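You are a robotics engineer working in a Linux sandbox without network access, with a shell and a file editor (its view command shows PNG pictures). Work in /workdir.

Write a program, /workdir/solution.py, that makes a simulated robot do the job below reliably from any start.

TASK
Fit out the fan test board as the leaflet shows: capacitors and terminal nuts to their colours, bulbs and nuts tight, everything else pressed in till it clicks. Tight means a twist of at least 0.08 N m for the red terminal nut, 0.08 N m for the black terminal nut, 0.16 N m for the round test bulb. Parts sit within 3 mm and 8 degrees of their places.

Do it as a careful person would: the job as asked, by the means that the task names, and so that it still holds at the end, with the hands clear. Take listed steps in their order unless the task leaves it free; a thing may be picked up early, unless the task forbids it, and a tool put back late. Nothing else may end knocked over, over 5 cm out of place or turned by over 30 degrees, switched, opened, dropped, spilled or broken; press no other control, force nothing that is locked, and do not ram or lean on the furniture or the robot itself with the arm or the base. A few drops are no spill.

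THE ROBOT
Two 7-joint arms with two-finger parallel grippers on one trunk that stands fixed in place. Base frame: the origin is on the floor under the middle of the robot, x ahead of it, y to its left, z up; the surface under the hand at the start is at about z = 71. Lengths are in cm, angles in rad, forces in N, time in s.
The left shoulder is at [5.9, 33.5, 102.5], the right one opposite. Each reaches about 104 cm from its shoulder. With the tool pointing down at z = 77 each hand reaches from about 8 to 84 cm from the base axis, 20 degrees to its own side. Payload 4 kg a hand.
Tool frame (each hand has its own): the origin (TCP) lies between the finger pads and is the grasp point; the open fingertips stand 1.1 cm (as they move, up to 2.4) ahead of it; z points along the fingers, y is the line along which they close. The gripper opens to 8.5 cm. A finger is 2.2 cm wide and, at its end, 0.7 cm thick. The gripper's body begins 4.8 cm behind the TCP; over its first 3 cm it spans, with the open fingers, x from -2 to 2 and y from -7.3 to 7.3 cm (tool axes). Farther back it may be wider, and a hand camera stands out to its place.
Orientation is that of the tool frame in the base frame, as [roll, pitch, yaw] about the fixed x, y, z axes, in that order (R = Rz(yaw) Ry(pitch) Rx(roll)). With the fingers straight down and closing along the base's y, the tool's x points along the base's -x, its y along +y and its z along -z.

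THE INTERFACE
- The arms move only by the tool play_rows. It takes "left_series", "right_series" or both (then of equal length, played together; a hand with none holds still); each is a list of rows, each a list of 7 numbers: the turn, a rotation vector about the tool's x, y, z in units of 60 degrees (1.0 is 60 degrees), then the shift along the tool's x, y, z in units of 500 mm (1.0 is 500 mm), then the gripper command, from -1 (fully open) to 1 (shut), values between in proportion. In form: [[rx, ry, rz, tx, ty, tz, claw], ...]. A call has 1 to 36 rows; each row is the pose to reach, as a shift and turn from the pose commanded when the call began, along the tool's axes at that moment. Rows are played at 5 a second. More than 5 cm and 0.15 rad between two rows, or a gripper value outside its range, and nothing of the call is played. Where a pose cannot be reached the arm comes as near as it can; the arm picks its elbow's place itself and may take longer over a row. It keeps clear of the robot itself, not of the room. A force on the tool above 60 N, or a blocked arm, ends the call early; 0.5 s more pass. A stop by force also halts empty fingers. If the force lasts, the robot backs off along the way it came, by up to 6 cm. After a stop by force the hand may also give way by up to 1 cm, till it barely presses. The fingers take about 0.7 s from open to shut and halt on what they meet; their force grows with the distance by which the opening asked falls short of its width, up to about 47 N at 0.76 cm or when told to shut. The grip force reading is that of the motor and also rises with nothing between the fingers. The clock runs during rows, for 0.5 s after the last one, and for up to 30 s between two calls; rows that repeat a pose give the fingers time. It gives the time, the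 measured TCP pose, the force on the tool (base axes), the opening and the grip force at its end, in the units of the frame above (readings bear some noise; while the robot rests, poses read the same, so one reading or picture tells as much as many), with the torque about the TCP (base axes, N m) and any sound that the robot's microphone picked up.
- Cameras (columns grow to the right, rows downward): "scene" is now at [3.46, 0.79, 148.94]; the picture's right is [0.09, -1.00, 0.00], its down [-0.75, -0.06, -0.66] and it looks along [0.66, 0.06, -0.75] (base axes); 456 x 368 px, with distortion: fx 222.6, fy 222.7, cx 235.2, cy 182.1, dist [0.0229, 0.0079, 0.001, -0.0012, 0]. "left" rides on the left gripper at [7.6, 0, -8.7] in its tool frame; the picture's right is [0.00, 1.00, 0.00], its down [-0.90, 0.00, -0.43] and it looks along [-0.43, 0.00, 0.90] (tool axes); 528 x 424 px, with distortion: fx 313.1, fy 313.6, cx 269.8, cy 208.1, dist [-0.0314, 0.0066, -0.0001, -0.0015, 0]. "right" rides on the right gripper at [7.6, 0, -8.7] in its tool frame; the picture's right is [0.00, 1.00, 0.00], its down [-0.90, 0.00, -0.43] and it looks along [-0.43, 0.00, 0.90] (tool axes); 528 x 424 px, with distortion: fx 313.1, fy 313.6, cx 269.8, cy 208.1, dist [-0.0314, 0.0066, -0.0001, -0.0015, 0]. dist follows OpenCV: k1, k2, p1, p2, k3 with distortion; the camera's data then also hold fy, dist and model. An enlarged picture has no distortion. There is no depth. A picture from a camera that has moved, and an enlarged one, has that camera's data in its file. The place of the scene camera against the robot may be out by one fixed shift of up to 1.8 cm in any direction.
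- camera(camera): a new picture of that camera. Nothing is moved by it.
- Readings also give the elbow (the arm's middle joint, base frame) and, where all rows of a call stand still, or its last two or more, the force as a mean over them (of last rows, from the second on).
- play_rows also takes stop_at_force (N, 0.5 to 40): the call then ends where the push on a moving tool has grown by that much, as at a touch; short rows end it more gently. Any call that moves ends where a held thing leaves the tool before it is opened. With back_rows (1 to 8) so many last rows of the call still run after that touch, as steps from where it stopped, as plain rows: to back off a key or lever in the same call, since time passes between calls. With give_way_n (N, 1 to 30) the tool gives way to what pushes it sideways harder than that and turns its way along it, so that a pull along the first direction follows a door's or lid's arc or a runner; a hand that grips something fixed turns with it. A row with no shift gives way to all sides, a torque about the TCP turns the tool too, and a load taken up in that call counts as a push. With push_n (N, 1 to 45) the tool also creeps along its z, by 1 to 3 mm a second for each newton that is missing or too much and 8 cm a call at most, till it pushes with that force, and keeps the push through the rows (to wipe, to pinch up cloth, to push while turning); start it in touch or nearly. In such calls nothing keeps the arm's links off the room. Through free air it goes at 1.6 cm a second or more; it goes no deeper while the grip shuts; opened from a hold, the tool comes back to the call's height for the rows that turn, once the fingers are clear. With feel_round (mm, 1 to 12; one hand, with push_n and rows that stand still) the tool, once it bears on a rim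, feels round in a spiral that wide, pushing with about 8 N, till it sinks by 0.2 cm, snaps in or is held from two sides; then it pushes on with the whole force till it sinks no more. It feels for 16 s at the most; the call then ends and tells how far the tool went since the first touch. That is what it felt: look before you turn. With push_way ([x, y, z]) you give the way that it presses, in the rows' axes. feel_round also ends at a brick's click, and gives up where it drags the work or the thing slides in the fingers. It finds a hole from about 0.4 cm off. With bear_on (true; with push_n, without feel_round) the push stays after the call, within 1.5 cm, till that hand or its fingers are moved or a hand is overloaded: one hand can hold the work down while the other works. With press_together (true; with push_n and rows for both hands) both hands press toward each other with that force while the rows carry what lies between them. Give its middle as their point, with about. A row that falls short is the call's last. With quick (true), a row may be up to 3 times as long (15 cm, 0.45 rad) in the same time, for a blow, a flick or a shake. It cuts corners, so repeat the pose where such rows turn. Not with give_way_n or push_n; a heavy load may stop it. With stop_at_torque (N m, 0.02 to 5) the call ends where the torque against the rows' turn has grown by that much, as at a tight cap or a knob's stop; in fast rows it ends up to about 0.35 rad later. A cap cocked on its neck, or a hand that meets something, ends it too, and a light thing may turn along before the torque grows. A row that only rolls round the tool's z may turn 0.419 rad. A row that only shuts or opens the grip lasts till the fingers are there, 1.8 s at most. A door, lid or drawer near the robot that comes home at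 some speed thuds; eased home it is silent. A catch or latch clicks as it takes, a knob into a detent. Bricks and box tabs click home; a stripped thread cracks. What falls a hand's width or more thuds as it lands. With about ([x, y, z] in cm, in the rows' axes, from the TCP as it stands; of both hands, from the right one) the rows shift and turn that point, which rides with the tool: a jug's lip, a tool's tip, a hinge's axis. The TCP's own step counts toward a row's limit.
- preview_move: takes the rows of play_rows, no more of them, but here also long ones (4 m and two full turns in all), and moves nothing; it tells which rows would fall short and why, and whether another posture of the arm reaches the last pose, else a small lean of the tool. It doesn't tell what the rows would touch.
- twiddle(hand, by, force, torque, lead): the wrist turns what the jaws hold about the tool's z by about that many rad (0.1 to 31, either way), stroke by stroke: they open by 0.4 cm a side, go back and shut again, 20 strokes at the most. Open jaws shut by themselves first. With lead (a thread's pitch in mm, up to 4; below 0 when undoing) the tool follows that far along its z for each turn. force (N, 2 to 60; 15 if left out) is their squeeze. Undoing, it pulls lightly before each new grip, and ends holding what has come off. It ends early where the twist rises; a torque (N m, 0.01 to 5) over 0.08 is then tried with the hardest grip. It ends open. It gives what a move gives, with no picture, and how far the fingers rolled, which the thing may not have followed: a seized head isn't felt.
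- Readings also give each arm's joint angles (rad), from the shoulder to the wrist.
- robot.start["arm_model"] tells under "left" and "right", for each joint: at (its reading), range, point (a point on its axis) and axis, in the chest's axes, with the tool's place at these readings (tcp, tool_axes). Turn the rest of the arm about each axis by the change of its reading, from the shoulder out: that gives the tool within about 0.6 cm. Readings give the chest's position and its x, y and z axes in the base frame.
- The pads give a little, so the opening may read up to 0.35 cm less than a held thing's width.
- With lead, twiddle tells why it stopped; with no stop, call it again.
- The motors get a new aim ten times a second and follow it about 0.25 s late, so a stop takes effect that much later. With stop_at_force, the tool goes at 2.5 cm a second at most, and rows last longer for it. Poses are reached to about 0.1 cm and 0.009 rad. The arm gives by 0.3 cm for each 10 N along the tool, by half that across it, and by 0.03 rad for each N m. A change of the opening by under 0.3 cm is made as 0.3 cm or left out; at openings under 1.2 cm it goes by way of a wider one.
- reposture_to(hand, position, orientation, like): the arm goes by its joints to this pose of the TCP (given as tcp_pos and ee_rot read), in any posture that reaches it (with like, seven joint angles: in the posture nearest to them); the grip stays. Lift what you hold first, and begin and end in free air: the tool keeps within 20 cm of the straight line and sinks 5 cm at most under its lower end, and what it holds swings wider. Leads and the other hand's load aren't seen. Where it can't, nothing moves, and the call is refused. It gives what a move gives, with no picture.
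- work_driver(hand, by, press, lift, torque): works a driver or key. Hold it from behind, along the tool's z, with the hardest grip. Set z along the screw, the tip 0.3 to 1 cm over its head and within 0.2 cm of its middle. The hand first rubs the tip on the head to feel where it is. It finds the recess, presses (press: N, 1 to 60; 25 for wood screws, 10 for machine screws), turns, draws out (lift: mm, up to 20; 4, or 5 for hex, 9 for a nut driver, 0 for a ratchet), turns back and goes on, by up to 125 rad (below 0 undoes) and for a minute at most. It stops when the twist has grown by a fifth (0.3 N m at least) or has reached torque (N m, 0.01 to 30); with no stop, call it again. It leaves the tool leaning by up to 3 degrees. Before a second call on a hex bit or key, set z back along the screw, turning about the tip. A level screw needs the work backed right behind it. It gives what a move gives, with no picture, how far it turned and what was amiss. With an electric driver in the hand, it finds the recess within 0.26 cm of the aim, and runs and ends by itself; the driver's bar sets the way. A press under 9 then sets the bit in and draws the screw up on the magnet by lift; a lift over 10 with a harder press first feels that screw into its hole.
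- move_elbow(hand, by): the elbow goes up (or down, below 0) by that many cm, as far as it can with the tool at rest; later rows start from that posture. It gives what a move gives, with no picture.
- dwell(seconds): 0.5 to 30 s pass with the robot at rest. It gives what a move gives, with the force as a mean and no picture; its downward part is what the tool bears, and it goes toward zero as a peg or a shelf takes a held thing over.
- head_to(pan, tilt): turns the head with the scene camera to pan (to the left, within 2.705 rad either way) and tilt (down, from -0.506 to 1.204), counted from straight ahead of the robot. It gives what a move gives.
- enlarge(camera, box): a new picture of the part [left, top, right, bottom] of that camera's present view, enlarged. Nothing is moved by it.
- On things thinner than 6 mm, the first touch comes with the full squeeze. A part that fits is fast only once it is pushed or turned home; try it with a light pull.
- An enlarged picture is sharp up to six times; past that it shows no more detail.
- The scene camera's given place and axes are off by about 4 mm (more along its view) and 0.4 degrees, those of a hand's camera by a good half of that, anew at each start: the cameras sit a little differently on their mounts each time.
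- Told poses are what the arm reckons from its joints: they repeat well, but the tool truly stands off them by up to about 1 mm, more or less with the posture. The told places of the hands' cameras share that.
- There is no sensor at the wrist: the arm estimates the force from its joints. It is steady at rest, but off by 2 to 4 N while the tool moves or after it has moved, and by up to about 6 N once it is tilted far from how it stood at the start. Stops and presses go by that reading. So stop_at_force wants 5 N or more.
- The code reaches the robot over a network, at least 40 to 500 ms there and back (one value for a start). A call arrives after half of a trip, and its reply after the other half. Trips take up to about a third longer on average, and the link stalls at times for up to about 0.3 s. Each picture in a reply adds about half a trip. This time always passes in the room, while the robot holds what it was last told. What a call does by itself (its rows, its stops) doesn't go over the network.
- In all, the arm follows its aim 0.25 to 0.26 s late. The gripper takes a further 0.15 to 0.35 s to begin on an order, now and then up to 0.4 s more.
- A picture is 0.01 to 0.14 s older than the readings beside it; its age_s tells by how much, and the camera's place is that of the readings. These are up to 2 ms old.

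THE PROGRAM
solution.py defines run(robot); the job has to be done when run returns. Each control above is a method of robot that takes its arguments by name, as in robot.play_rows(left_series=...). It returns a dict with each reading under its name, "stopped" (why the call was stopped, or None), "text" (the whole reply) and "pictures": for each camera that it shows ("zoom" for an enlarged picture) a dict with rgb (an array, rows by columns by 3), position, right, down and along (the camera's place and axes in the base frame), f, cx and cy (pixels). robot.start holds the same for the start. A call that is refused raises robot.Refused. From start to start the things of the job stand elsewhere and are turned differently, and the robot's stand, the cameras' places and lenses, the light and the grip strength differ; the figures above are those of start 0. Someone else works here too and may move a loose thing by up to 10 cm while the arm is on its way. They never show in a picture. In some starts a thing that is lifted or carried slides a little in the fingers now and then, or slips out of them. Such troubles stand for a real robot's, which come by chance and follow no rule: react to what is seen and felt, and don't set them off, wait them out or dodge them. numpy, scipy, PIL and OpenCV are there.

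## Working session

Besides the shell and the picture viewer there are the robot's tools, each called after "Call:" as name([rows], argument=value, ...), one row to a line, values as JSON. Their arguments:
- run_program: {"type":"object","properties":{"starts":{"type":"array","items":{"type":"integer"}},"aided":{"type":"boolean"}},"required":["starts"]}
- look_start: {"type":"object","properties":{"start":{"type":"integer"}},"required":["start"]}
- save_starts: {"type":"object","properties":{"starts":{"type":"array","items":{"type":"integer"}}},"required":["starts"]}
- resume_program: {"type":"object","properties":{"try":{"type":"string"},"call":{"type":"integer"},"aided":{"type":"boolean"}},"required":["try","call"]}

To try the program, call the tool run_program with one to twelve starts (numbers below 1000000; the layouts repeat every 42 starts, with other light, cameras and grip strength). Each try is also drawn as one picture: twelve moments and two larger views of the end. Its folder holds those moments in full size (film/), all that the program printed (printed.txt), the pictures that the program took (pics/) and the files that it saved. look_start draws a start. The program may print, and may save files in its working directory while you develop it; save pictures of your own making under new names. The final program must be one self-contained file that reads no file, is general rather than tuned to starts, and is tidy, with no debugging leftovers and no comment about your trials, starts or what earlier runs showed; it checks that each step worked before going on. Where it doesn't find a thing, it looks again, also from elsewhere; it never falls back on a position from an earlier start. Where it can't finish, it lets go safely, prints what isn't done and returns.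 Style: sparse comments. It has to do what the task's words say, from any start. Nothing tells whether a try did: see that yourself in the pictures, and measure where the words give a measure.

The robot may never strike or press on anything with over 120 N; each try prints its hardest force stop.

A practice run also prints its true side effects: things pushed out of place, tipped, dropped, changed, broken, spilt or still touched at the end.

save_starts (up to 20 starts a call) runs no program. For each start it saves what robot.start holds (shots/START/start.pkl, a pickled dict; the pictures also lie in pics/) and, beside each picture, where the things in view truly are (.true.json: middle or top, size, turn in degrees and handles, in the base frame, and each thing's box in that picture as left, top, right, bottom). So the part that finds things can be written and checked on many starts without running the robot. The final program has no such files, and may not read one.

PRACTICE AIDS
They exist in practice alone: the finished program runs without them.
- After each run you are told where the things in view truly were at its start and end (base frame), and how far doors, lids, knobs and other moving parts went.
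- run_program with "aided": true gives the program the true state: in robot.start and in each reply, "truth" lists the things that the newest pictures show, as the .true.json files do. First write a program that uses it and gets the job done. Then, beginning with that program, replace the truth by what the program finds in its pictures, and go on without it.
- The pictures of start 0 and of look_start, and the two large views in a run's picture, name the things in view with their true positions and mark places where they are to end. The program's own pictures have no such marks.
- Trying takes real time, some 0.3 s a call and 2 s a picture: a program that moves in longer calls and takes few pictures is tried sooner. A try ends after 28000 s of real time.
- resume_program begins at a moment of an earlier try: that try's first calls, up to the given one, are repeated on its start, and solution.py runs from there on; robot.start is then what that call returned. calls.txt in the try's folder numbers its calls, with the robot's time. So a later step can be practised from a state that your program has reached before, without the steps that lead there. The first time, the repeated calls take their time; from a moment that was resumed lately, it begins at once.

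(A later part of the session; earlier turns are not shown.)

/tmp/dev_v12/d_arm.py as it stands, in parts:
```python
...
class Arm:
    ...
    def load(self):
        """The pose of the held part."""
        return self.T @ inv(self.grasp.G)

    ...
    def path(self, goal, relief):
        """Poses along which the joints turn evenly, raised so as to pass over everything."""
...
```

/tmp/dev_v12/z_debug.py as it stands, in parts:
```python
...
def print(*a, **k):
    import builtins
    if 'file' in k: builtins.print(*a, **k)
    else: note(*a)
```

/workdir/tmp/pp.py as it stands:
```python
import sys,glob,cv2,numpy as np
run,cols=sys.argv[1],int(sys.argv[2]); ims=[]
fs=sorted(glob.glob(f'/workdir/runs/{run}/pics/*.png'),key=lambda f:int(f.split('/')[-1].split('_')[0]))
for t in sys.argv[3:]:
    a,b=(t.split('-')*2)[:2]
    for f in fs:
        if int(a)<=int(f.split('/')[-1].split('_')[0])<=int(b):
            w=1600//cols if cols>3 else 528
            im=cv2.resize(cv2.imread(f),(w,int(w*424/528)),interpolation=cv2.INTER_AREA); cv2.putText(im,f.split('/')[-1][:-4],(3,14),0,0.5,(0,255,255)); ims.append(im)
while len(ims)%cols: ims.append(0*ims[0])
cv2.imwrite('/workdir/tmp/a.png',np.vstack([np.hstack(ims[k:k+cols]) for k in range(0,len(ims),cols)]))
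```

View /workdir/tmp/a.png

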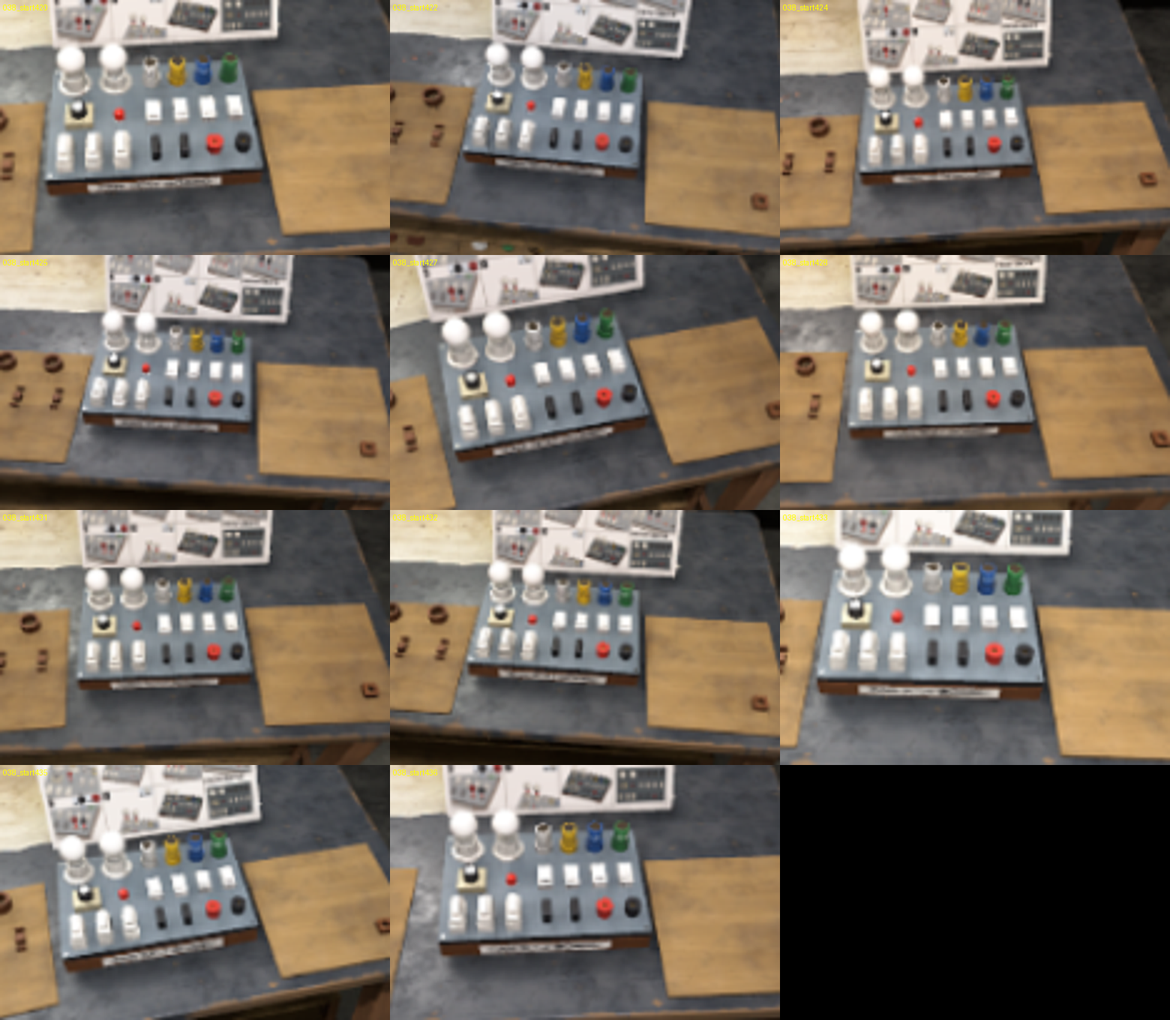

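View /workdir/tmp/b.png

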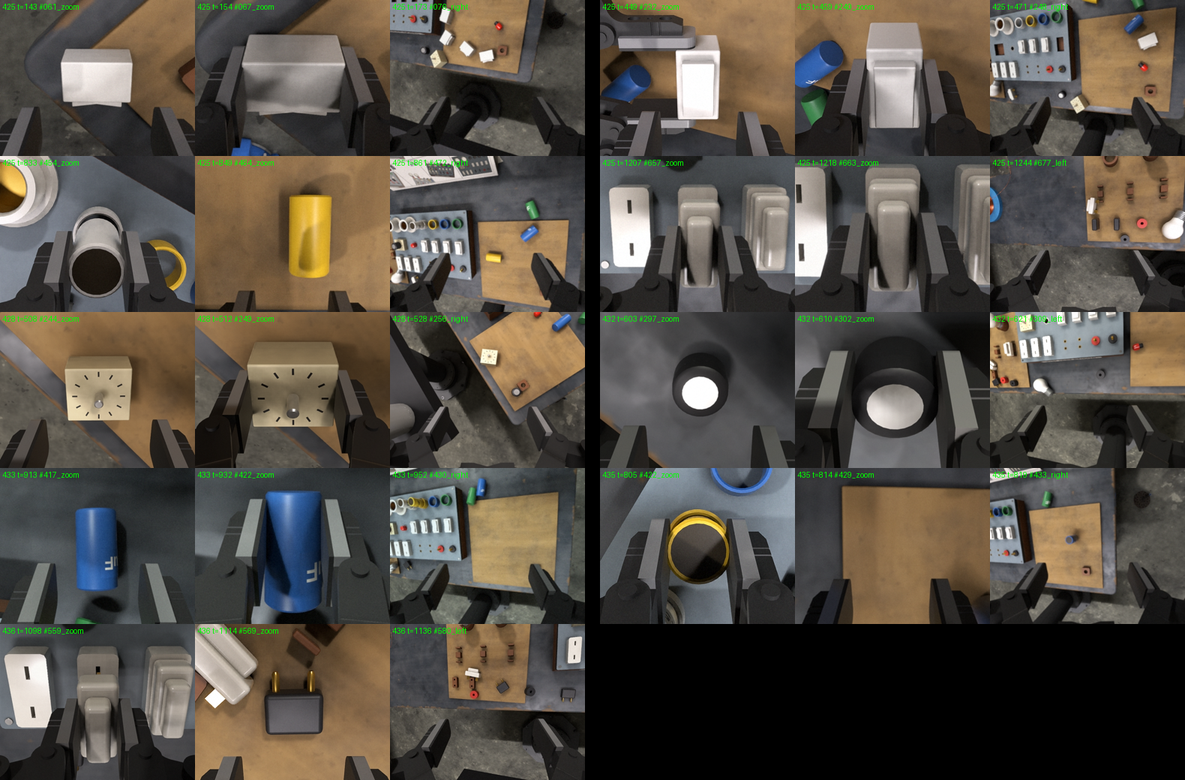

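Call:
run_program(starts=[437,439,440,441,443,444,445,447,448,449,451])

```text
start 437: the program ran to its end; ended at 2492 s after 1070 calls; force stops 0; side effects: none; picture: runs/039_start437/film.png
truly, at the start (base frame, cm): fan test board middle [70.5, -6.0, 74.7], turned -90.0 degrees; white rocker module middle [51.6, -42.3, 72.9], turned -175.0 degrees; white rocker module middle [51.5, -36.4, 72.9], turned 152.0 degrees; white rocker module middle [61.6, -30.5, 72.9], turned -6.0 degrees; white rocker module middle [65.2, -46.6, 72.9], turned -173.0 degrees; cream regulator module middle [55.1, -22.3, 73.4], turned -171.0 degrees; black regulator knob middle [60.5, -35.7, 72.7], turned -74.0 degrees; red neon lens middle [59.8, -43.9, 72.6], turned 39.0 degrees; white test capacitor middle [73.7, -34.2, 73.0], turned 89.0 degrees; yellow test capacitor middle [80.2, -41.4, 72.2], turned -73.0 degrees; blue test capacitor middle [85.5, -25.1, 72.2], turned -105.0 degrees; green test capacitor middle [80.3, -32.0, 72.2], turned 64.0 degrees; porcelain fuse carrier middle [65.1, 32.8, 73.7], turned -91.0 degrees; porcelain fuse carrier middle [61.4, 21.9, 72.8], turned -48.0 degrees; porcelain fuse carrier middle [54.8, 23.0, 72.8], turned 104.0 degrees; black shorting link middle [55.7, 33.3, 73.6], turned 178.0 degrees
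truly, at the end (base frame, cm): fan test board middle [70.3, -5.9, 74.7], turned -90.0 degrees; white rocker module middle [70.4, -10.6, 76.0], turned 90.0 degrees; white rocker module middle [70.4, -14.9, 76.0], turned 90.0 degrees; white rocker module middle [70.4, -19.2, 76.0], turned -91.0 degrees; white rocker module middle [70.3, -6.3, 76.0], turned -89.0 degrees; cream regulator module middle [70.3, 5.3, 76.3], turned 90.0 degrees; black regulator knob middle [70.3, 5.3, 78.0], turned -13.0 degrees; red neon lens middle [70.3, -0.9, 75.9], turned -85.0 degrees; white test capacitor middle [77.6, -6.3, 77.9], turned -35.0 degrees; yellow test capacitor middle [77.6, -10.6, 77.9], turned -71.0 degrees; blue test capacitor middle [77.6, -14.9, 77.9], turned 75.0 degrees; green test capacitor middle [77.6, -19.2, 77.9], turned 16.0 degrees; porcelain fuse carrier middle [63.2, -1.3, 77.7], turned 90.0 degrees; porcelain fuse carrier middle [63.2, 7.1, 77.7], turned -90.0 degrees; porcelain fuse carrier middle [63.2, 2.9, 77.7], turned -90.0 degrees; black shorting link middle [63.1, -6.3, 76.3], turned 90.0 degrees

start 439: the program ran to its end; ended at 1826 s after 890 calls; force stops 0; side effects: none; picture: runs/039_start439/film.png
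truly, at the start (base frame, cm): fan test board middle [60.5, 4.0, 74.7], turned -90.0 degrees; white rocker module middle [57.4, -18.9, 72.9], turned -124.0 degrees; white rocker module middle [56.2, -23.4, 73.3], turned -90.0 degrees; white rocker module middle [52.0, -29.6, 72.9], turned 161.0 degrees; white rocker module middle [58.0, -37.8, 72.9], turned 93.0 degrees; cream regulator module middle [47.0, -20.4, 73.7], turned 13.0 degrees; black regulator knob middle [43.8, -10.9, 71.9], turned 106.0 degrees; red neon lens middle [42.9, -29.1, 72.6], turned -149.0 degrees; white test capacitor middle [62.6, -17.4, 73.0], turned -164.0 degrees; yellow test capacitor middle [69.9, -25.4, 72.2], turned 104.0 degrees; blue test capacitor middle [73.6, -16.1, 72.2], turned 140.0 degrees; green test capacitor middle [73.8, -35.4, 72.2], turned -85.0 degrees; porcelain fuse carrier middle [44.0, 27.3, 72.8], turned -152.0 degrees; porcelain fuse carrier middle [43.2, 33.8, 72.8], turned -76.0 degrees; porcelain fuse carrier middle [50.3, 35.0, 72.9], turned 122.0 degrees; black shorting link middle [46.2, 44.0, 73.6], turned -90.0 degrees
truly, at the end (base frame, cm): fan test board middle [60.5, 4.0, 74.7], turned -90.0 degrees; white rocker module middle [60.5, -5.0, 76.0], turned -89.0 degrees; white rocker module middle [60.5, 3.6, 76.0], turned 90.0 degrees; white rocker module middle [60.5, -0.7, 76.0], turned 90.0 degrees; white rocker module middle [60.6, -9.3, 76.0], turned 91.0 degrees; cream regulator module middle [60.5, 15.2, 76.3], turned -90.0 degrees; black regulator knob middle [60.5, 15.2, 78.0], turned -55.0 degrees; red neon lens middle [60.5, 9.0, 75.9], turned -146.0 degrees; white test capacitor middle [67.7, 3.7, 77.9], turned -4.0 degrees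; yellow test capacitor middle [67.7, -0.6, 77.9], turned 62.0 degrees; blue test capacitor middle [67.8, -4.9, 77.9], turned -165.0 degrees; green test capacitor middle [67.8, -9.3, 77.9], turned -45.0 degrees; porcelain fuse carrier middle [53.3, 12.8, 77.7], turned -90.0 degrees; porcelain fuse carrier middle [53.3, 8.6, 77.6], turned 90.0 degrees; porcelain fuse carrier middle [53.3, 17.0, 77.7], turned 90.0 degrees; black shorting link middle [53.3, 3.6, 76.3], turned -89.0 degrees

start 440: the program ran to its end; ended at 2275 s after 1053 calls; force stops 0; side effects: none; picture: runs/039_start440/film.png
truly, at the start (base frame, cm): fan test board middle [70.5, -6.0, 74.7], turned -90.0 degrees; white rocker module middle [68.7, -26.2, 72.9], turned 53.0 degrees; white rocker module middle [62.3, -39.0, 72.9], turned -11.0 degrees; white rocker module middle [61.8, -28.0, 72.9], turned -12.0 degrees; white rocker module middle [57.1, -50.6, 72.6], turned -90.0 degrees; cream regulator module middle [52.7, -21.3, 73.3], turned 74.0 degrees; black regulator knob middle [55.8, -31.2, 72.7], turned 165.0 degrees; red neon lens middle [51.5, -28.0, 72.6], turned -59.0 degrees; white test capacitor middle [80.6, -31.3, 72.2], turned 96.0 degrees; yellow test capacitor middle [90.6, -35.7, 72.2], turned 117.0 degrees; green test capacitor middle [83.9, -39.0, 72.2], turned 89.0 degrees; porcelain fuse carrier middle [63.8, 33.3, 73.7], turned -88.0 degrees; porcelain fuse carrier middle [52.1, 6.1, 72.0], turned -10.0 degrees; porcelain fuse carrier middle [64.3, 17.3, 73.7], turned -88.0 degrees; black shorting link middle [53.5, 25.2, 72.5], turned -70.0 degrees; black shorting link middle [56.1, 10.5, 71.7], turned 20.0 degrees
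truly, at the end (base frame, cm): fan test board middle [70.5, -6.0, 74.7], turned -90.0 degrees; white rocker module middle [70.5, -6.4, 76.0], turned -90.0 degrees; white rocker module middle [70.5, -15.0, 76.0], turned 90.0 degrees; white rocker module middle [70.5, -10.7, 76.0], turned -90.0 degrees; white rocker module middle [70.5, -19.3, 76.0], turned -90.0 degrees; cream regulator module middle [70.4, 5.2, 76.3], turned 90.0 degrees; black regulator knob middle [70.4, 5.2, 78.0], turned 91.0 degrees; red neon lens middle [70.5, -1.0, 75.9], turned 3.0 degrees; white test capacitor middle [77.7, -6.4, 77.9], turned -45.0 degrees; yellow test capacitor middle [77.7, -10.7, 77.9], turned 16.0 degrees; blue test capacitor middle [77.7, -15.0, 77.9], turned -136.0 degrees; green test capacitor middle [77.7, -19.3, 77.9], turned -134.0 degrees; porcelain fuse carrier middle [63.3, 2.8, 77.7], turned 90.0 degrees; porcelain fuse carrier middle [63.3, 7.0, 77.7], turned -90.0 degrees; porcelain fuse carrier middle [63.3, -1.4, 77.7], turned 90.0 degrees; black shorting link middle [63.3, -6.4, 76.3], turned -89.0 degrees

start 441: the program ran to its end; ended at 2258 s after 980 calls; force stops 0; side effects: none; picture: runs/039_start441/film.png
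truly, at the start (base frame, cm): fan test board middle [65.5, 4.0, 74.7], turned -90.0 degrees; white rocker module middle [61.2, -17.2, 73.3], turned -90.0 degrees; white rocker module middle [62.5, -23.8, 72.9], turned 178.0 degrees; white rocker module middle [58.7, -28.0, 72.9], turned 170.0 degrees; white rocker module middle [50.9, -38.4, 72.9], turned -113.0 degrees; cream regulator module middle [51.0, -14.6, 73.7], turned 97.0 degrees; black regulator knob middle [48.3, -8.5, 71.9], turned 19.0 degrees; red neon lens middle [46.8, -30.8, 72.6], turned 47.0 degrees; white test capacitor middle [78.3, -27.6, 72.2], turned -130.0 degrees; yellow test capacitor middle [77.8, -16.5, 72.2], turned -145.0 degrees; blue test capacitor middle [69.6, -29.1, 73.0], turned -42.0 degrees; green test capacitor middle [68.5, -16.2, 73.0], turned -91.0 degrees; porcelain fuse carrier middle [56.5, 41.2, 73.0], turned -179.0 degrees; porcelain fuse carrier middle [46.8, 31.4, 72.8], turned -52.0 degrees; porcelain fuse carrier middle [48.4, 40.0, 72.8], turned -54.0 degrees; black shorting link middle [51.2, 44.0, 73.6], turned -88.0 degrees
truly, at the end (base frame, cm): fan test board middle [65.5, 4.0, 74.7], turned -90.0 degrees; white rocker module middle [65.5, 3.6, 76.0], turned -90.0 degrees; white rocker module middle [65.5, -0.7, 76.0], turned 91.0 degrees; white rocker module middle [65.4, -9.3, 76.0], turned -90.0 degrees; white rocker module middle [65.4, -5.0, 76.0], turned -90.0 degrees; cream regulator module middle [65.5, 15.2, 76.3], turned -90.0 degrees; black regulator knob middle [65.5, 15.2, 78.0], turned -57.0 degrees; red neon lens middle [65.5, 9.0, 75.9], turned 28.0 degrees; white test capacitor middle [72.7, 3.5, 77.9], turned -60.0 degrees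; yellow test capacitor middle [72.7, -0.8, 77.9], turned 168.0 degrees; blue test capacitor middle [72.6, -5.1, 77.9], turned -79.0 degrees; green test capacitor middle [72.6, -9.4, 77.9], turned -162.0 degrees; porcelain fuse carrier middle [58.4, 17.0, 77.7], turned 90.0 degrees; porcelain fuse carrier middle [58.3, 8.6, 77.7], turned 90.0 degrees; porcelain fuse carrier middle [58.4, 12.8, 77.7], turned -90.0 degrees; black shorting link middle [58.3, 3.6, 76.3], turned 91.0 degrees

start 443: the program ran to its end; ended at 1930 s after 942 calls; force stops 0; side effects: none; picture: runs/039_start443/film.png
truly, at the start (base frame, cm): fan test board middle [65.5, 9.0, 74.7], turned -90.0 degrees; white rocker module middle [64.2, -18.6, 72.9], turned 78.0 degrees; white rocker module middle [55.2, -28.2, 72.9], turned -178.0 degrees; white rocker module middle [57.6, -14.1, 72.9], turned 52.0 degrees; white rocker module middle [60.0, -35.3, 72.6], turned -90.0 degrees; cream regulator module middle [50.0, -7.6, 73.5], turned -151.0 degrees; black regulator knob middle [50.4, -23.8, 72.7], turned 76.0 degrees; red neon lens middle [60.4, -25.6, 72.6], turned 49.0 degrees; white test capacitor middle [67.4, -27.2, 73.0], turned 83.0 degrees; yellow test capacitor middle [75.2, -11.2, 72.2], turned 11.0 degrees; blue test capacitor middle [76.6, -22.5, 72.2], turned -43.0 degrees; green test capacitor middle [84.7, -21.6, 72.2], turned -99.0 degrees; porcelain fuse carrier middle [56.3, 49.1, 72.9], turned 110.0 degrees; porcelain fuse carrier middle [59.7, 39.5, 73.7], turned -90.0 degrees; porcelain fuse carrier middle [48.7, 28.0, 72.8], turned 176.0 degrees; black shorting link middle [47.0, 35.1, 72.5], turned -177.0 degrees
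truly, at the end (base frame, cm): fan test board middle [65.5, 9.0, 74.7], turned -90.0 degrees; white rocker module middle [65.5, 4.3, 76.0], turned -90.0 degrees; white rocker module middle [65.5, 8.6, 76.0], turned 90.0 degrees; white rocker module middle [65.4, -4.3, 76.0], turned 90.0 degrees; white rocker module middle [65.4, 0.0, 76.0], turned -90.0 degrees; cream regulator module middle [65.5, 20.2, 76.3], turned 90.0 degrees; black regulator knob middle [65.5, 20.2, 78.0], turned 91.0 degrees; red neon lens middle [65.5, 14.0, 75.9], turned -19.0 degrees; white test capacitor middle [72.7, 8.6, 77.9], turned -73.0 degrees; yellow test capacitor middle [72.7, 4.3, 77.9], turned -120.0 degrees; blue test capacitor middle [72.6, 0.0, 77.9], turned 172.0 degrees; green test capacitor middle [72.6, -4.3, 77.9], turned -74.0 degrees; porcelain fuse carrier middle [58.4, 22.0, 77.7], turned -90.0 degrees; porcelain fuse carrier middle [58.3, 13.6, 77.7], turned 90.0 degrees; porcelain fuse carrier middle [58.3, 17.8, 77.7], turned 90.0 degrees; black shorting link middle [58.3, 8.6, 76.3], turned -90.0 degrees

start 444: the program ran to its end; ended at 2249 s after 918 calls; force stops 1, the hardest at 60 N; side effects: none; picture: runs/039_start444/film.png
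truly, at the start (base frame, cm): fan test board middle [55.5, -6.0, 74.7], turned -90.0 degrees; white rocker module middle [42.5, -35.6, 72.9], turned -163.0 degrees; white rocker module middle [37.1, -44.5, 72.9], turned 147.0 degrees; white rocker module middle [37.7, -35.9, 72.9], turned -28.0 degrees; white rocker module middle [48.5, -47.9, 72.9], turned -75.0 degrees; cream regulator module middle [38.1, -27.2, 73.7], turned 168.0 degrees; black regulator knob middle [38.3, -16.9, 71.9], turned 133.0 degrees; red neon lens middle [51.8, -42.2, 72.6], turned -113.0 degrees; white test capacitor middle [69.6, -46.7, 72.2], turned -45.0 degrees; yellow test capacitor middle [61.8, -45.8, 73.0], turned -15.0 degrees; blue test capacitor middle [57.2, -38.6, 73.0], turned -146.0 degrees; green test capacitor middle [71.1, -25.0, 72.2], turned 29.0 degrees; porcelain fuse carrier middle [43.0, 22.0, 72.8], turned 36.0 degrees; porcelain fuse carrier middle [40.2, 13.0, 72.8], turned -31.0 degrees; porcelain fuse carrier middle [47.9, 16.1, 72.8], turned -177.0 degrees; black shorting link middle [46.5, 34.0, 72.5], turned -110.0 degrees
truly, at the end (base frame, cm): fan test board middle [55.5, -6.0, 74.7], turned -90.0 degrees; white rocker module middle [55.5, -6.4, 76.0], turned 90.0 degrees; white rocker module middle [55.5, -15.0, 76.0], turned 90.0 degrees; white rocker module middle [55.5, -19.3, 76.0], turned 91.0 degrees; white rocker module middle [55.5, -10.7, 76.0], turned -90.0 degrees; cream regulator module middle [55.5, 5.2, 76.3], turned 90.0 degrees; black regulator knob middle [55.5, 5.2, 78.1], turned -75.0 degrees; red neon lens middle [55.5, -1.0, 75.9], turned -71.0 degrees; white test capacitor middle [62.7, -6.4, 77.9], turned 23.0 degrees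; yellow test capacitor middle [62.7, -10.7, 77.9], turned 59.0 degrees; blue test capacitor middle [62.7, -15.0, 78.0], turned -164.0 degrees; green test capacitor middle [62.7, -19.3, 77.9], turned -52.0 degrees; porcelain fuse carrier middle [48.3, -1.4, 77.7], turned -90.0 degrees; porcelain fuse carrier middle [48.4, 7.0, 77.7], turned -90.0 degrees; porcelain fuse carrier middle [48.4, 2.8, 77.7], turned -90.0 degrees; black shorting link middle [48.3, -10.7, 76.3], turned 89.0 degrees

start 445: the program ran to its end; ended at 2334 s after 1047 calls; force stops 0; side effects: none; picture: runs/039_start445/film.png
truly, at the start (base frame, cm): fan test board middle [65.5, -6.0, 74.7], turned -90.0 degrees; white rocker module middle [50.4, -18.1, 72.1], turned -121.0 degrees; white rocker module middle [46.3, -34.8, 72.9], turned -176.0 degrees; white rocker module middle [56.9, -38.5, 72.9], turned -122.0 degrees; white rocker module middle [57.7, -48.4, 72.9], turned -117.0 degrees; cream regulator module middle [52.3, -30.5, 73.7], turned 72.0 degrees; black regulator knob middle [47.8, -44.0, 72.7], turned -44.0 degrees; red neon lens middle [58.2, -43.4, 72.6], turned 100.0 degrees; white test capacitor middle [80.3, -44.1, 72.2], turned 95.0 degrees; yellow test capacitor middle [77.6, -26.2, 72.2], turned 38.0 degrees; blue test capacitor middle [75.2, -35.1, 72.2], turned -165.0 degrees; green test capacitor middle [68.1, -35.3, 73.0], turned 129.0 degrees; porcelain fuse carrier middle [53.1, 30.2, 72.9], turned 83.0 degrees; porcelain fuse carrier middle [59.7, 24.5, 73.7], turned -90.0 degrees; porcelain fuse carrier middle [59.7, 16.5, 73.7], turned -90.0 degrees; black shorting link middle [51.2, 34.0, 73.6], turned -90.0 degrees
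truly, at the end (base frame, cm): fan test board middle [65.4, -6.0, 74.7], turned -90.0 degrees; white rocker module middle [65.4, -6.4, 76.0], turned 90.0 degrees; white rocker module middle [65.4, -15.0, 76.0], turned 90.0 degrees; white rocker module middle [65.5, -10.7, 76.0], turned -90.0 degrees; white rocker module middle [65.5, -19.3, 76.0], turned 90.0 degrees; cream regulator module middle [65.4, 5.2, 76.3], turned 90.0 degrees; black regulator knob middle [65.4, 5.2, 78.0], turned -179.0 degrees; red neon lens middle [65.4, -1.0, 75.9], turned -43.0 degrees; white test capacitor middle [72.6, -6.4, 77.9], turned -42.0 degrees; yellow test capacitor middle [72.7, -10.7, 77.9], turned 135.0 degrees; blue test capacitor middle [72.7, -15.0, 77.9], turned -135.0 degrees; green test capacitor middle [72.7, -19.3, 78.0], turned 20.0 degrees; porcelain fuse carrier middle [58.2, 7.0, 77.7], turned 90.0 degrees; porcelain fuse carrier middle [58.3, 2.8, 77.7], turned -90.0 degrees; porcelain fuse carrier middle [58.3, -1.4, 77.6], turned 90.0 degrees; black shorting link middle [58.2, -6.4, 76.3], turned 90.0 degrees

start 447: the program ran to its end; ended at 2236 s after 933 calls; force stops 0; side effects: none; picture: runs/039_start447/film.png
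truly, at the start (base frame, cm): fan test board middle [55.5, 4.0, 74.7], turned -90.0 degrees; white rocker module middle [48.1, -15.7, 72.9], turned -176.0 degrees; white rocker module middle [46.0, -29.5, 72.9], turned 22.0 degrees; white rocker module middle [37.8, -5.9, 72.1], turned 149.0 degrees; white rocker module middle [36.1, -11.6, 72.5], turned 117.0 degrees; cream regulator module middle [47.0, -22.5, 73.7], turned 109.0 degrees; black regulator knob middle [38.2, -26.1, 72.7], turned -36.0 degrees; red neon lens middle [53.6, -30.6, 72.6], turned -112.0 degrees; white test capacitor middle [70.7, -17.3, 72.2], turned 131.0 degrees; yellow test capacitor middle [64.8, -17.8, 72.2], turned -80.0 degrees; blue test capacitor middle [65.5, -27.7, 72.2], turned -12.0 degrees; green test capacitor middle [58.9, -27.6, 73.0], turned -152.0 degrees; porcelain fuse carrier middle [52.2, 43.1, 73.7], turned -91.0 degrees; porcelain fuse carrier middle [52.0, 35.1, 73.7], turned -91.0 degrees; porcelain fuse carrier middle [40.6, 18.4, 72.0], turned -59.0 degrees; black shorting link middle [47.7, 44.1, 72.5], turned -15.0 degrees
truly, at the end (base frame, cm): fan test board middle [55.4, 4.1, 74.7], turned -90.0 degrees; white rocker module middle [55.4, -0.6, 76.0], turned 90.0 degrees; white rocker module middle [55.4, 3.7, 76.0], turned -91.0 degrees; white rocker module middle [55.3, -4.9, 76.0], turned -91.0 degrees; white rocker module middle [55.3, -9.2, 76.0], turned -90.0 degrees; cream regulator module middle [55.5, 15.3, 76.3], turned -91.0 degrees; black regulator knob middle [55.5, 15.3, 78.0], turned 82.0 degrees; red neon lens middle [55.4, 9.1, 75.9], turned 70.0 degrees; white test capacitor middle [62.6, 3.6, 77.9], turned 104.0 degrees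; yellow test capacitor middle [62.6, -0.7, 77.9], turned -90.0 degrees; blue test capacitor middle [62.5, -5.0, 77.9], turned -153.0 degrees; green test capacitor middle [62.5, -9.3, 77.9], turned -144.0 degrees; porcelain fuse carrier middle [48.3, 12.9, 77.7], turned 90.0 degrees; porcelain fuse carrier middle [48.3, 8.7, 77.7], turned -90.0 degrees; porcelain fuse carrier middle [48.4, 17.1, 77.7], turned 90.0 degrees; black shorting link middle [48.2, 3.7, 76.3], turned -90.0 degrees

start 448: the program ran to its end; ended at 5130 s after 2718 calls; force stops 0; side effects: none; picture: runs/039_start448/film.png
truly, at the start (base frame, cm): fan test board middle [55.5, -11.0, 74.7], turned -90.0 degrees; white rocker module middle [51.2, -32.2, 73.3], turned -90.0 degrees; white rocker module middle [48.2, -39.1, 72.9], turned -162.0 degrees; white rocker module middle [54.8, -46.4, 72.9], turned -180.0 degrees; white rocker module middle [35.9, -44.4, 72.9], turned 177.0 degrees; cream regulator module middle [38.6, -35.2, 73.7], turned 12.0 degrees; black regulator knob middle [39.4, -20.3, 71.9], turned 174.0 degrees; red neon lens middle [44.0, -40.5, 72.6], turned -56.0 degrees; white test capacitor middle [60.1, -34.7, 73.0], turned -30.0 degrees; yellow test capacitor middle [65.6, -50.0, 72.2], turned 167.0 degrees; blue test capacitor middle [66.5, -38.3, 72.2], turned -112.0 degrees; green test capacitor middle [68.7, -35.6, 72.2], turned 84.0 degrees; porcelain fuse carrier middle [49.7, 27.5, 73.7], turned -90.0 degrees; porcelain fuse carrier middle [36.9, 5.4, 72.5], turned -109.0 degrees; porcelain fuse carrier middle [45.5, 14.9, 72.8], turned 10.0 degrees; black shorting link middle [37.1, 29.0, 72.5], turned 171.0 degrees
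truly, at the end (base frame, cm): fan test board middle [55.5, -11.0, 74.7], turned -90.0 degrees; white rocker module middle [55.5, -11.4, 76.0], turned -90.0 degrees; white rocker module middle [55.5, -24.3, 76.0], turned 90.0 degrees; white rocker module middle [55.5, -15.7, 76.0], turned 90.0 degrees; white rocker module middle [55.5, -20.0, 76.0], turned -90.0 degrees; cream regulator module middle [55.5, 0.2, 76.3], turned 90.0 degrees; black regulator knob middle [37.2, -0.3, 72.3], turned 30.0 degrees; red neon lens middle [55.5, -6.0, 75.9], turned 79.0 degrees; white test capacitor middle [62.7, -11.4, 77.9], turned 21.0 degrees; yellow test capacitor middle [62.7, -15.7, 77.9], turned 46.0 degrees; blue test capacitor middle [62.7, -20.0, 77.9], turned -138.0 degrees; green test capacitor middle [62.7, -24.3, 77.9], turned 0.0 degrees; porcelain fuse carrier middle [48.3, -6.4, 77.7], turned -90.0 degrees; porcelain fuse carrier middle [48.3, 2.0, 77.7], turned -90.0 degrees; porcelain fuse carrier middle [48.3, -2.2, 77.7], turned 90.0 degrees; black shorting link middle [48.3, -15.7, 76.3], turned -90.0 degrees
Not done: knob at (0.0, 11.2) on the board (the knob does not get to its place)

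start 449: the program ran to its end; ended at 2056 s after 997 calls; force stops 0; side effects: none; picture: runs/039_start449/film.png
truly, at the start (base frame, cm): fan test board middle [60.5, -11.0, 74.7], turned -90.0 degrees; white rocker module middle [56.2, -32.2, 73.3], turned -90.0 degrees; white rocker module middle [56.2, -38.4, 73.3], turned -90.0 degrees; white rocker module middle [46.7, -43.2, 72.9], turned -155.0 degrees; white rocker module middle [47.1, -55.5, 72.4], turned -93.0 degrees; cream regulator module middle [48.5, -37.4, 73.7], turned -91.0 degrees; black regulator knob middle [52.9, -48.9, 72.7], turned 170.0 degrees; red neon lens middle [46.3, -27.6, 71.8], turned 169.0 degrees; white test capacitor middle [80.1, -40.2, 72.2], turned 72.0 degrees; yellow test capacitor middle [74.3, -41.6, 72.2], turned 113.0 degrees; blue test capacitor middle [70.2, -40.1, 72.2], turned -6.0 degrees; green test capacitor middle [75.8, -30.3, 72.2], turned -144.0 degrees; porcelain fuse carrier middle [53.6, 26.0, 72.8], turned 17.0 degrees; porcelain fuse carrier middle [55.8, 21.6, 73.7], turned -88.0 degrees; porcelain fuse carrier middle [53.6, 16.4, 72.8], turned 35.0 degrees; black shorting link middle [43.7, 29.4, 72.5], turned -169.0 degrees
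truly, at the end (base frame, cm): fan test board middle [60.4, -10.9, 74.7], turned -90.0 degrees; white rocker module middle [60.4, -11.3, 76.0], turned 89.0 degrees; white rocker module middle [60.4, -15.6, 76.0], turned -91.0 degrees; white rocker module middle [60.3, -24.2, 76.0], turned 89.0 degrees; white rocker module middle [60.3, -19.9, 76.0], turned -90.0 degrees; cream regulator module middle [60.5, 0.3, 76.3], turned -90.0 degrees; black regulator knob middle [60.5, 0.3, 78.0], turned -9.0 degrees; red neon lens middle [60.4, -5.9, 75.9], turned -51.0 degrees; white test capacitor middle [67.6, -11.4, 77.9], turned -42.0 degrees; yellow test capacitor middle [67.6, -15.7, 77.9], turned -35.0 degrees; blue test capacitor middle [67.5, -20.0, 77.9], turned -96.0 degrees; green test capacitor middle [67.5, -24.3, 77.9], turned -60.0 degrees; porcelain fuse carrier middle [53.2, -2.1, 77.6], turned 90.0 degrees; porcelain fuse carrier middle [53.2, -6.3, 77.7], turned -90.0 degrees; porcelain fuse carrier middle [53.3, 2.1, 77.7], turned 90.0 degrees; black shorting link middle [53.2, -15.6, 76.3], turned 89.0 degrees

start 451: the program ran to its end; ended at 1931 s after 941 calls; force stops 0; side effects: none; picture: runs/039_start451/film.png
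truly, at the start (base frame, cm): fan test board middle [65.5, 9.0, 74.7], turned -90.0 degrees; white rocker module middle [49.1, -3.9, 72.1], turned 56.0 degrees; white rocker module middle [57.2, -23.6, 72.9], turned 46.0 degrees; white rocker module middle [62.7, -23.8, 72.9], turned -118.0 degrees; white rocker module middle [45.0, -21.7, 72.7], turned -180.0 degrees; cream regulator module middle [48.5, -15.0, 73.7], turned 172.0 degrees; black regulator knob middle [48.0, -27.2, 72.7], turned -108.0 degrees; red neon lens middle [57.1, -13.0, 72.6], turned -174.0 degrees; white test capacitor middle [68.4, -29.4, 73.0], turned 151.0 degrees; yellow test capacitor middle [83.5, -26.1, 72.2], turned 125.0 degrees; blue test capacitor middle [79.3, -17.0, 72.2], turned 157.0 degrees; green test capacitor middle [71.3, -22.1, 73.0], turned 156.0 degrees; porcelain fuse carrier middle [56.5, 49.4, 72.9], turned -165.0 degrees; porcelain fuse carrier middle [57.4, 40.9, 72.8], turned 154.0 degrees; porcelain fuse carrier middle [61.4, 32.4, 73.7], turned -87.0 degrees; black shorting link middle [51.9, 49.3, 73.6], turned -87.0 degrees
truly, at the end (base frame, cm): fan test board middle [65.6, 8.9, 74.7], turned -90.0 degrees; white rocker module middle [65.5, -0.1, 76.0], turned 90.0 degrees; white rocker module middle [65.5, 8.5, 76.0], turned -90.0 degrees; white rocker module middle [65.5, 4.2, 76.0], turned 90.0 degrees; white rocker module middle [65.5, -4.4, 76.0], turned -90.0 degrees; cream regulator module middle [65.6, 20.1, 76.3], turned -90.0 degrees; black regulator knob middle [65.6, 20.1, 78.0], turned 43.0 degrees; red neon lens middle [65.6, 13.9, 75.9], turned 35.0 degrees; white test capacitor middle [72.7, 8.5, 77.9], turned 131.0 degrees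; yellow test capacitor middle [72.7, 4.2, 77.9], turned -160.0 degrees; blue test capacitor middle [72.7, -0.1, 77.9], turned -66.0 degrees; green test capacitor middle [72.7, -4.4, 77.9], turned -162.0 degrees; porcelain fuse carrier middle [58.4, 21.9, 77.7], turned 90.0 degrees; porcelain fuse carrier middle [58.4, 17.7, 77.7], turned 90.0 degrees; porcelain fuse carrier middle [58.4, 13.5, 77.6], turned -90.0 degrees; black shorting link middle [58.3, 8.5, 76.3], turned 90.0 degrees
```

```bash
cd /workdir && python3 - <<'E'
import glob, os, json, numpy as np
from PIL import Image
r='runs/039_start448'
fs=sorted(glob.glob(r+'/pics/*.json'), key=lambda f:int(os.path.basename(f).split('_')[0]))
out=[]
for f in fs:
    n=int(os.path.basename(f).split('_')[0]); d=json.load(open(f))
    if 190<n<520:
        w,h=Image.open(f[:-4]+'png').size
        ray=np.array(d['along'])+np.array(d['right'])*(w/2-d['cx'])/d['f']+np.array(d['down'])*(h/2-d['cy'])/d['f']
        p=np.array(d['position']); q=p+ray*(72.5-p[2])/ray[2]
        out.append(f"{n}{'z' if 'zoom' in f else ''}({q[0]:.0f},{q[1]:.0f})")
print(' '.join(out)); print(len(fs))
E
python3 tmp/pp.py 039_start448 8 236-420; python3 -c "
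from PIL import Image
print(Image.open('/workdir/tmp/a.png').size)"
```

```text
193z(54,-31) 196z(54,-38) 208(51,-43) 210(45,-34) 212(45,-34) 214(45,-34) 216z(53,-39) 222z(53,-40) 225z(55,-124) 228z(54,-38) 236z(54,-37) 238z(56,-22) 239z(56,-24) 241z(56,-23) 242z(56,-24) 249z(56,-23) 254z(54,-25) 263z(38,-35) 268z(38,-35) 271z(51,-0) 272z(54,-0) 274z(52,-0) 275z(54,0) 286z(39,-21) 291z(39,-21) 295z(49,-1) 296z(52,-0) 298z(50,-1) 299z(52,-0) 305z(51,-0) 309z(53,-1) 314(46,1) 317(46,1) 319(47,1) 321(46,1) 324z(61,1) 330z(62,1) 334z(38,-3) 340z(38,-4) 348(46,1) 350(47,1) 352(47,1) 354(46,1) 356(53,9) 358(53,9) 360(54,9) 362(53,9) 365(53,-11) 367(53,-11) 369(54,-10) 371(54,-11) 375(35,6) 377(36,9) 379(36,9) 381(36,4) 383z(39,-3) 388z(39,-4) 392z(38,-3) 399z(38,-4) 404z(38,-4) 407z(38,-3) 415z(38,-4) 420z(38,-4) 423z(38,-3) 430z(38,-4) 435z(38,-4) 438z(38,-2) 446z(38,-4) 451z(38,-4) 454z(38,-2) 461z(38,-4) 467z(38,-4) 470z(38,-3) 477z(38,-4) 482z(38,-4) 485z(38,-3) 493z(38,-4) 498z(38,-4) 501z(38,-3) 508z(38,-4) 513z(38,-4) 516z(38,-3)
576
(1600, 1120)
```

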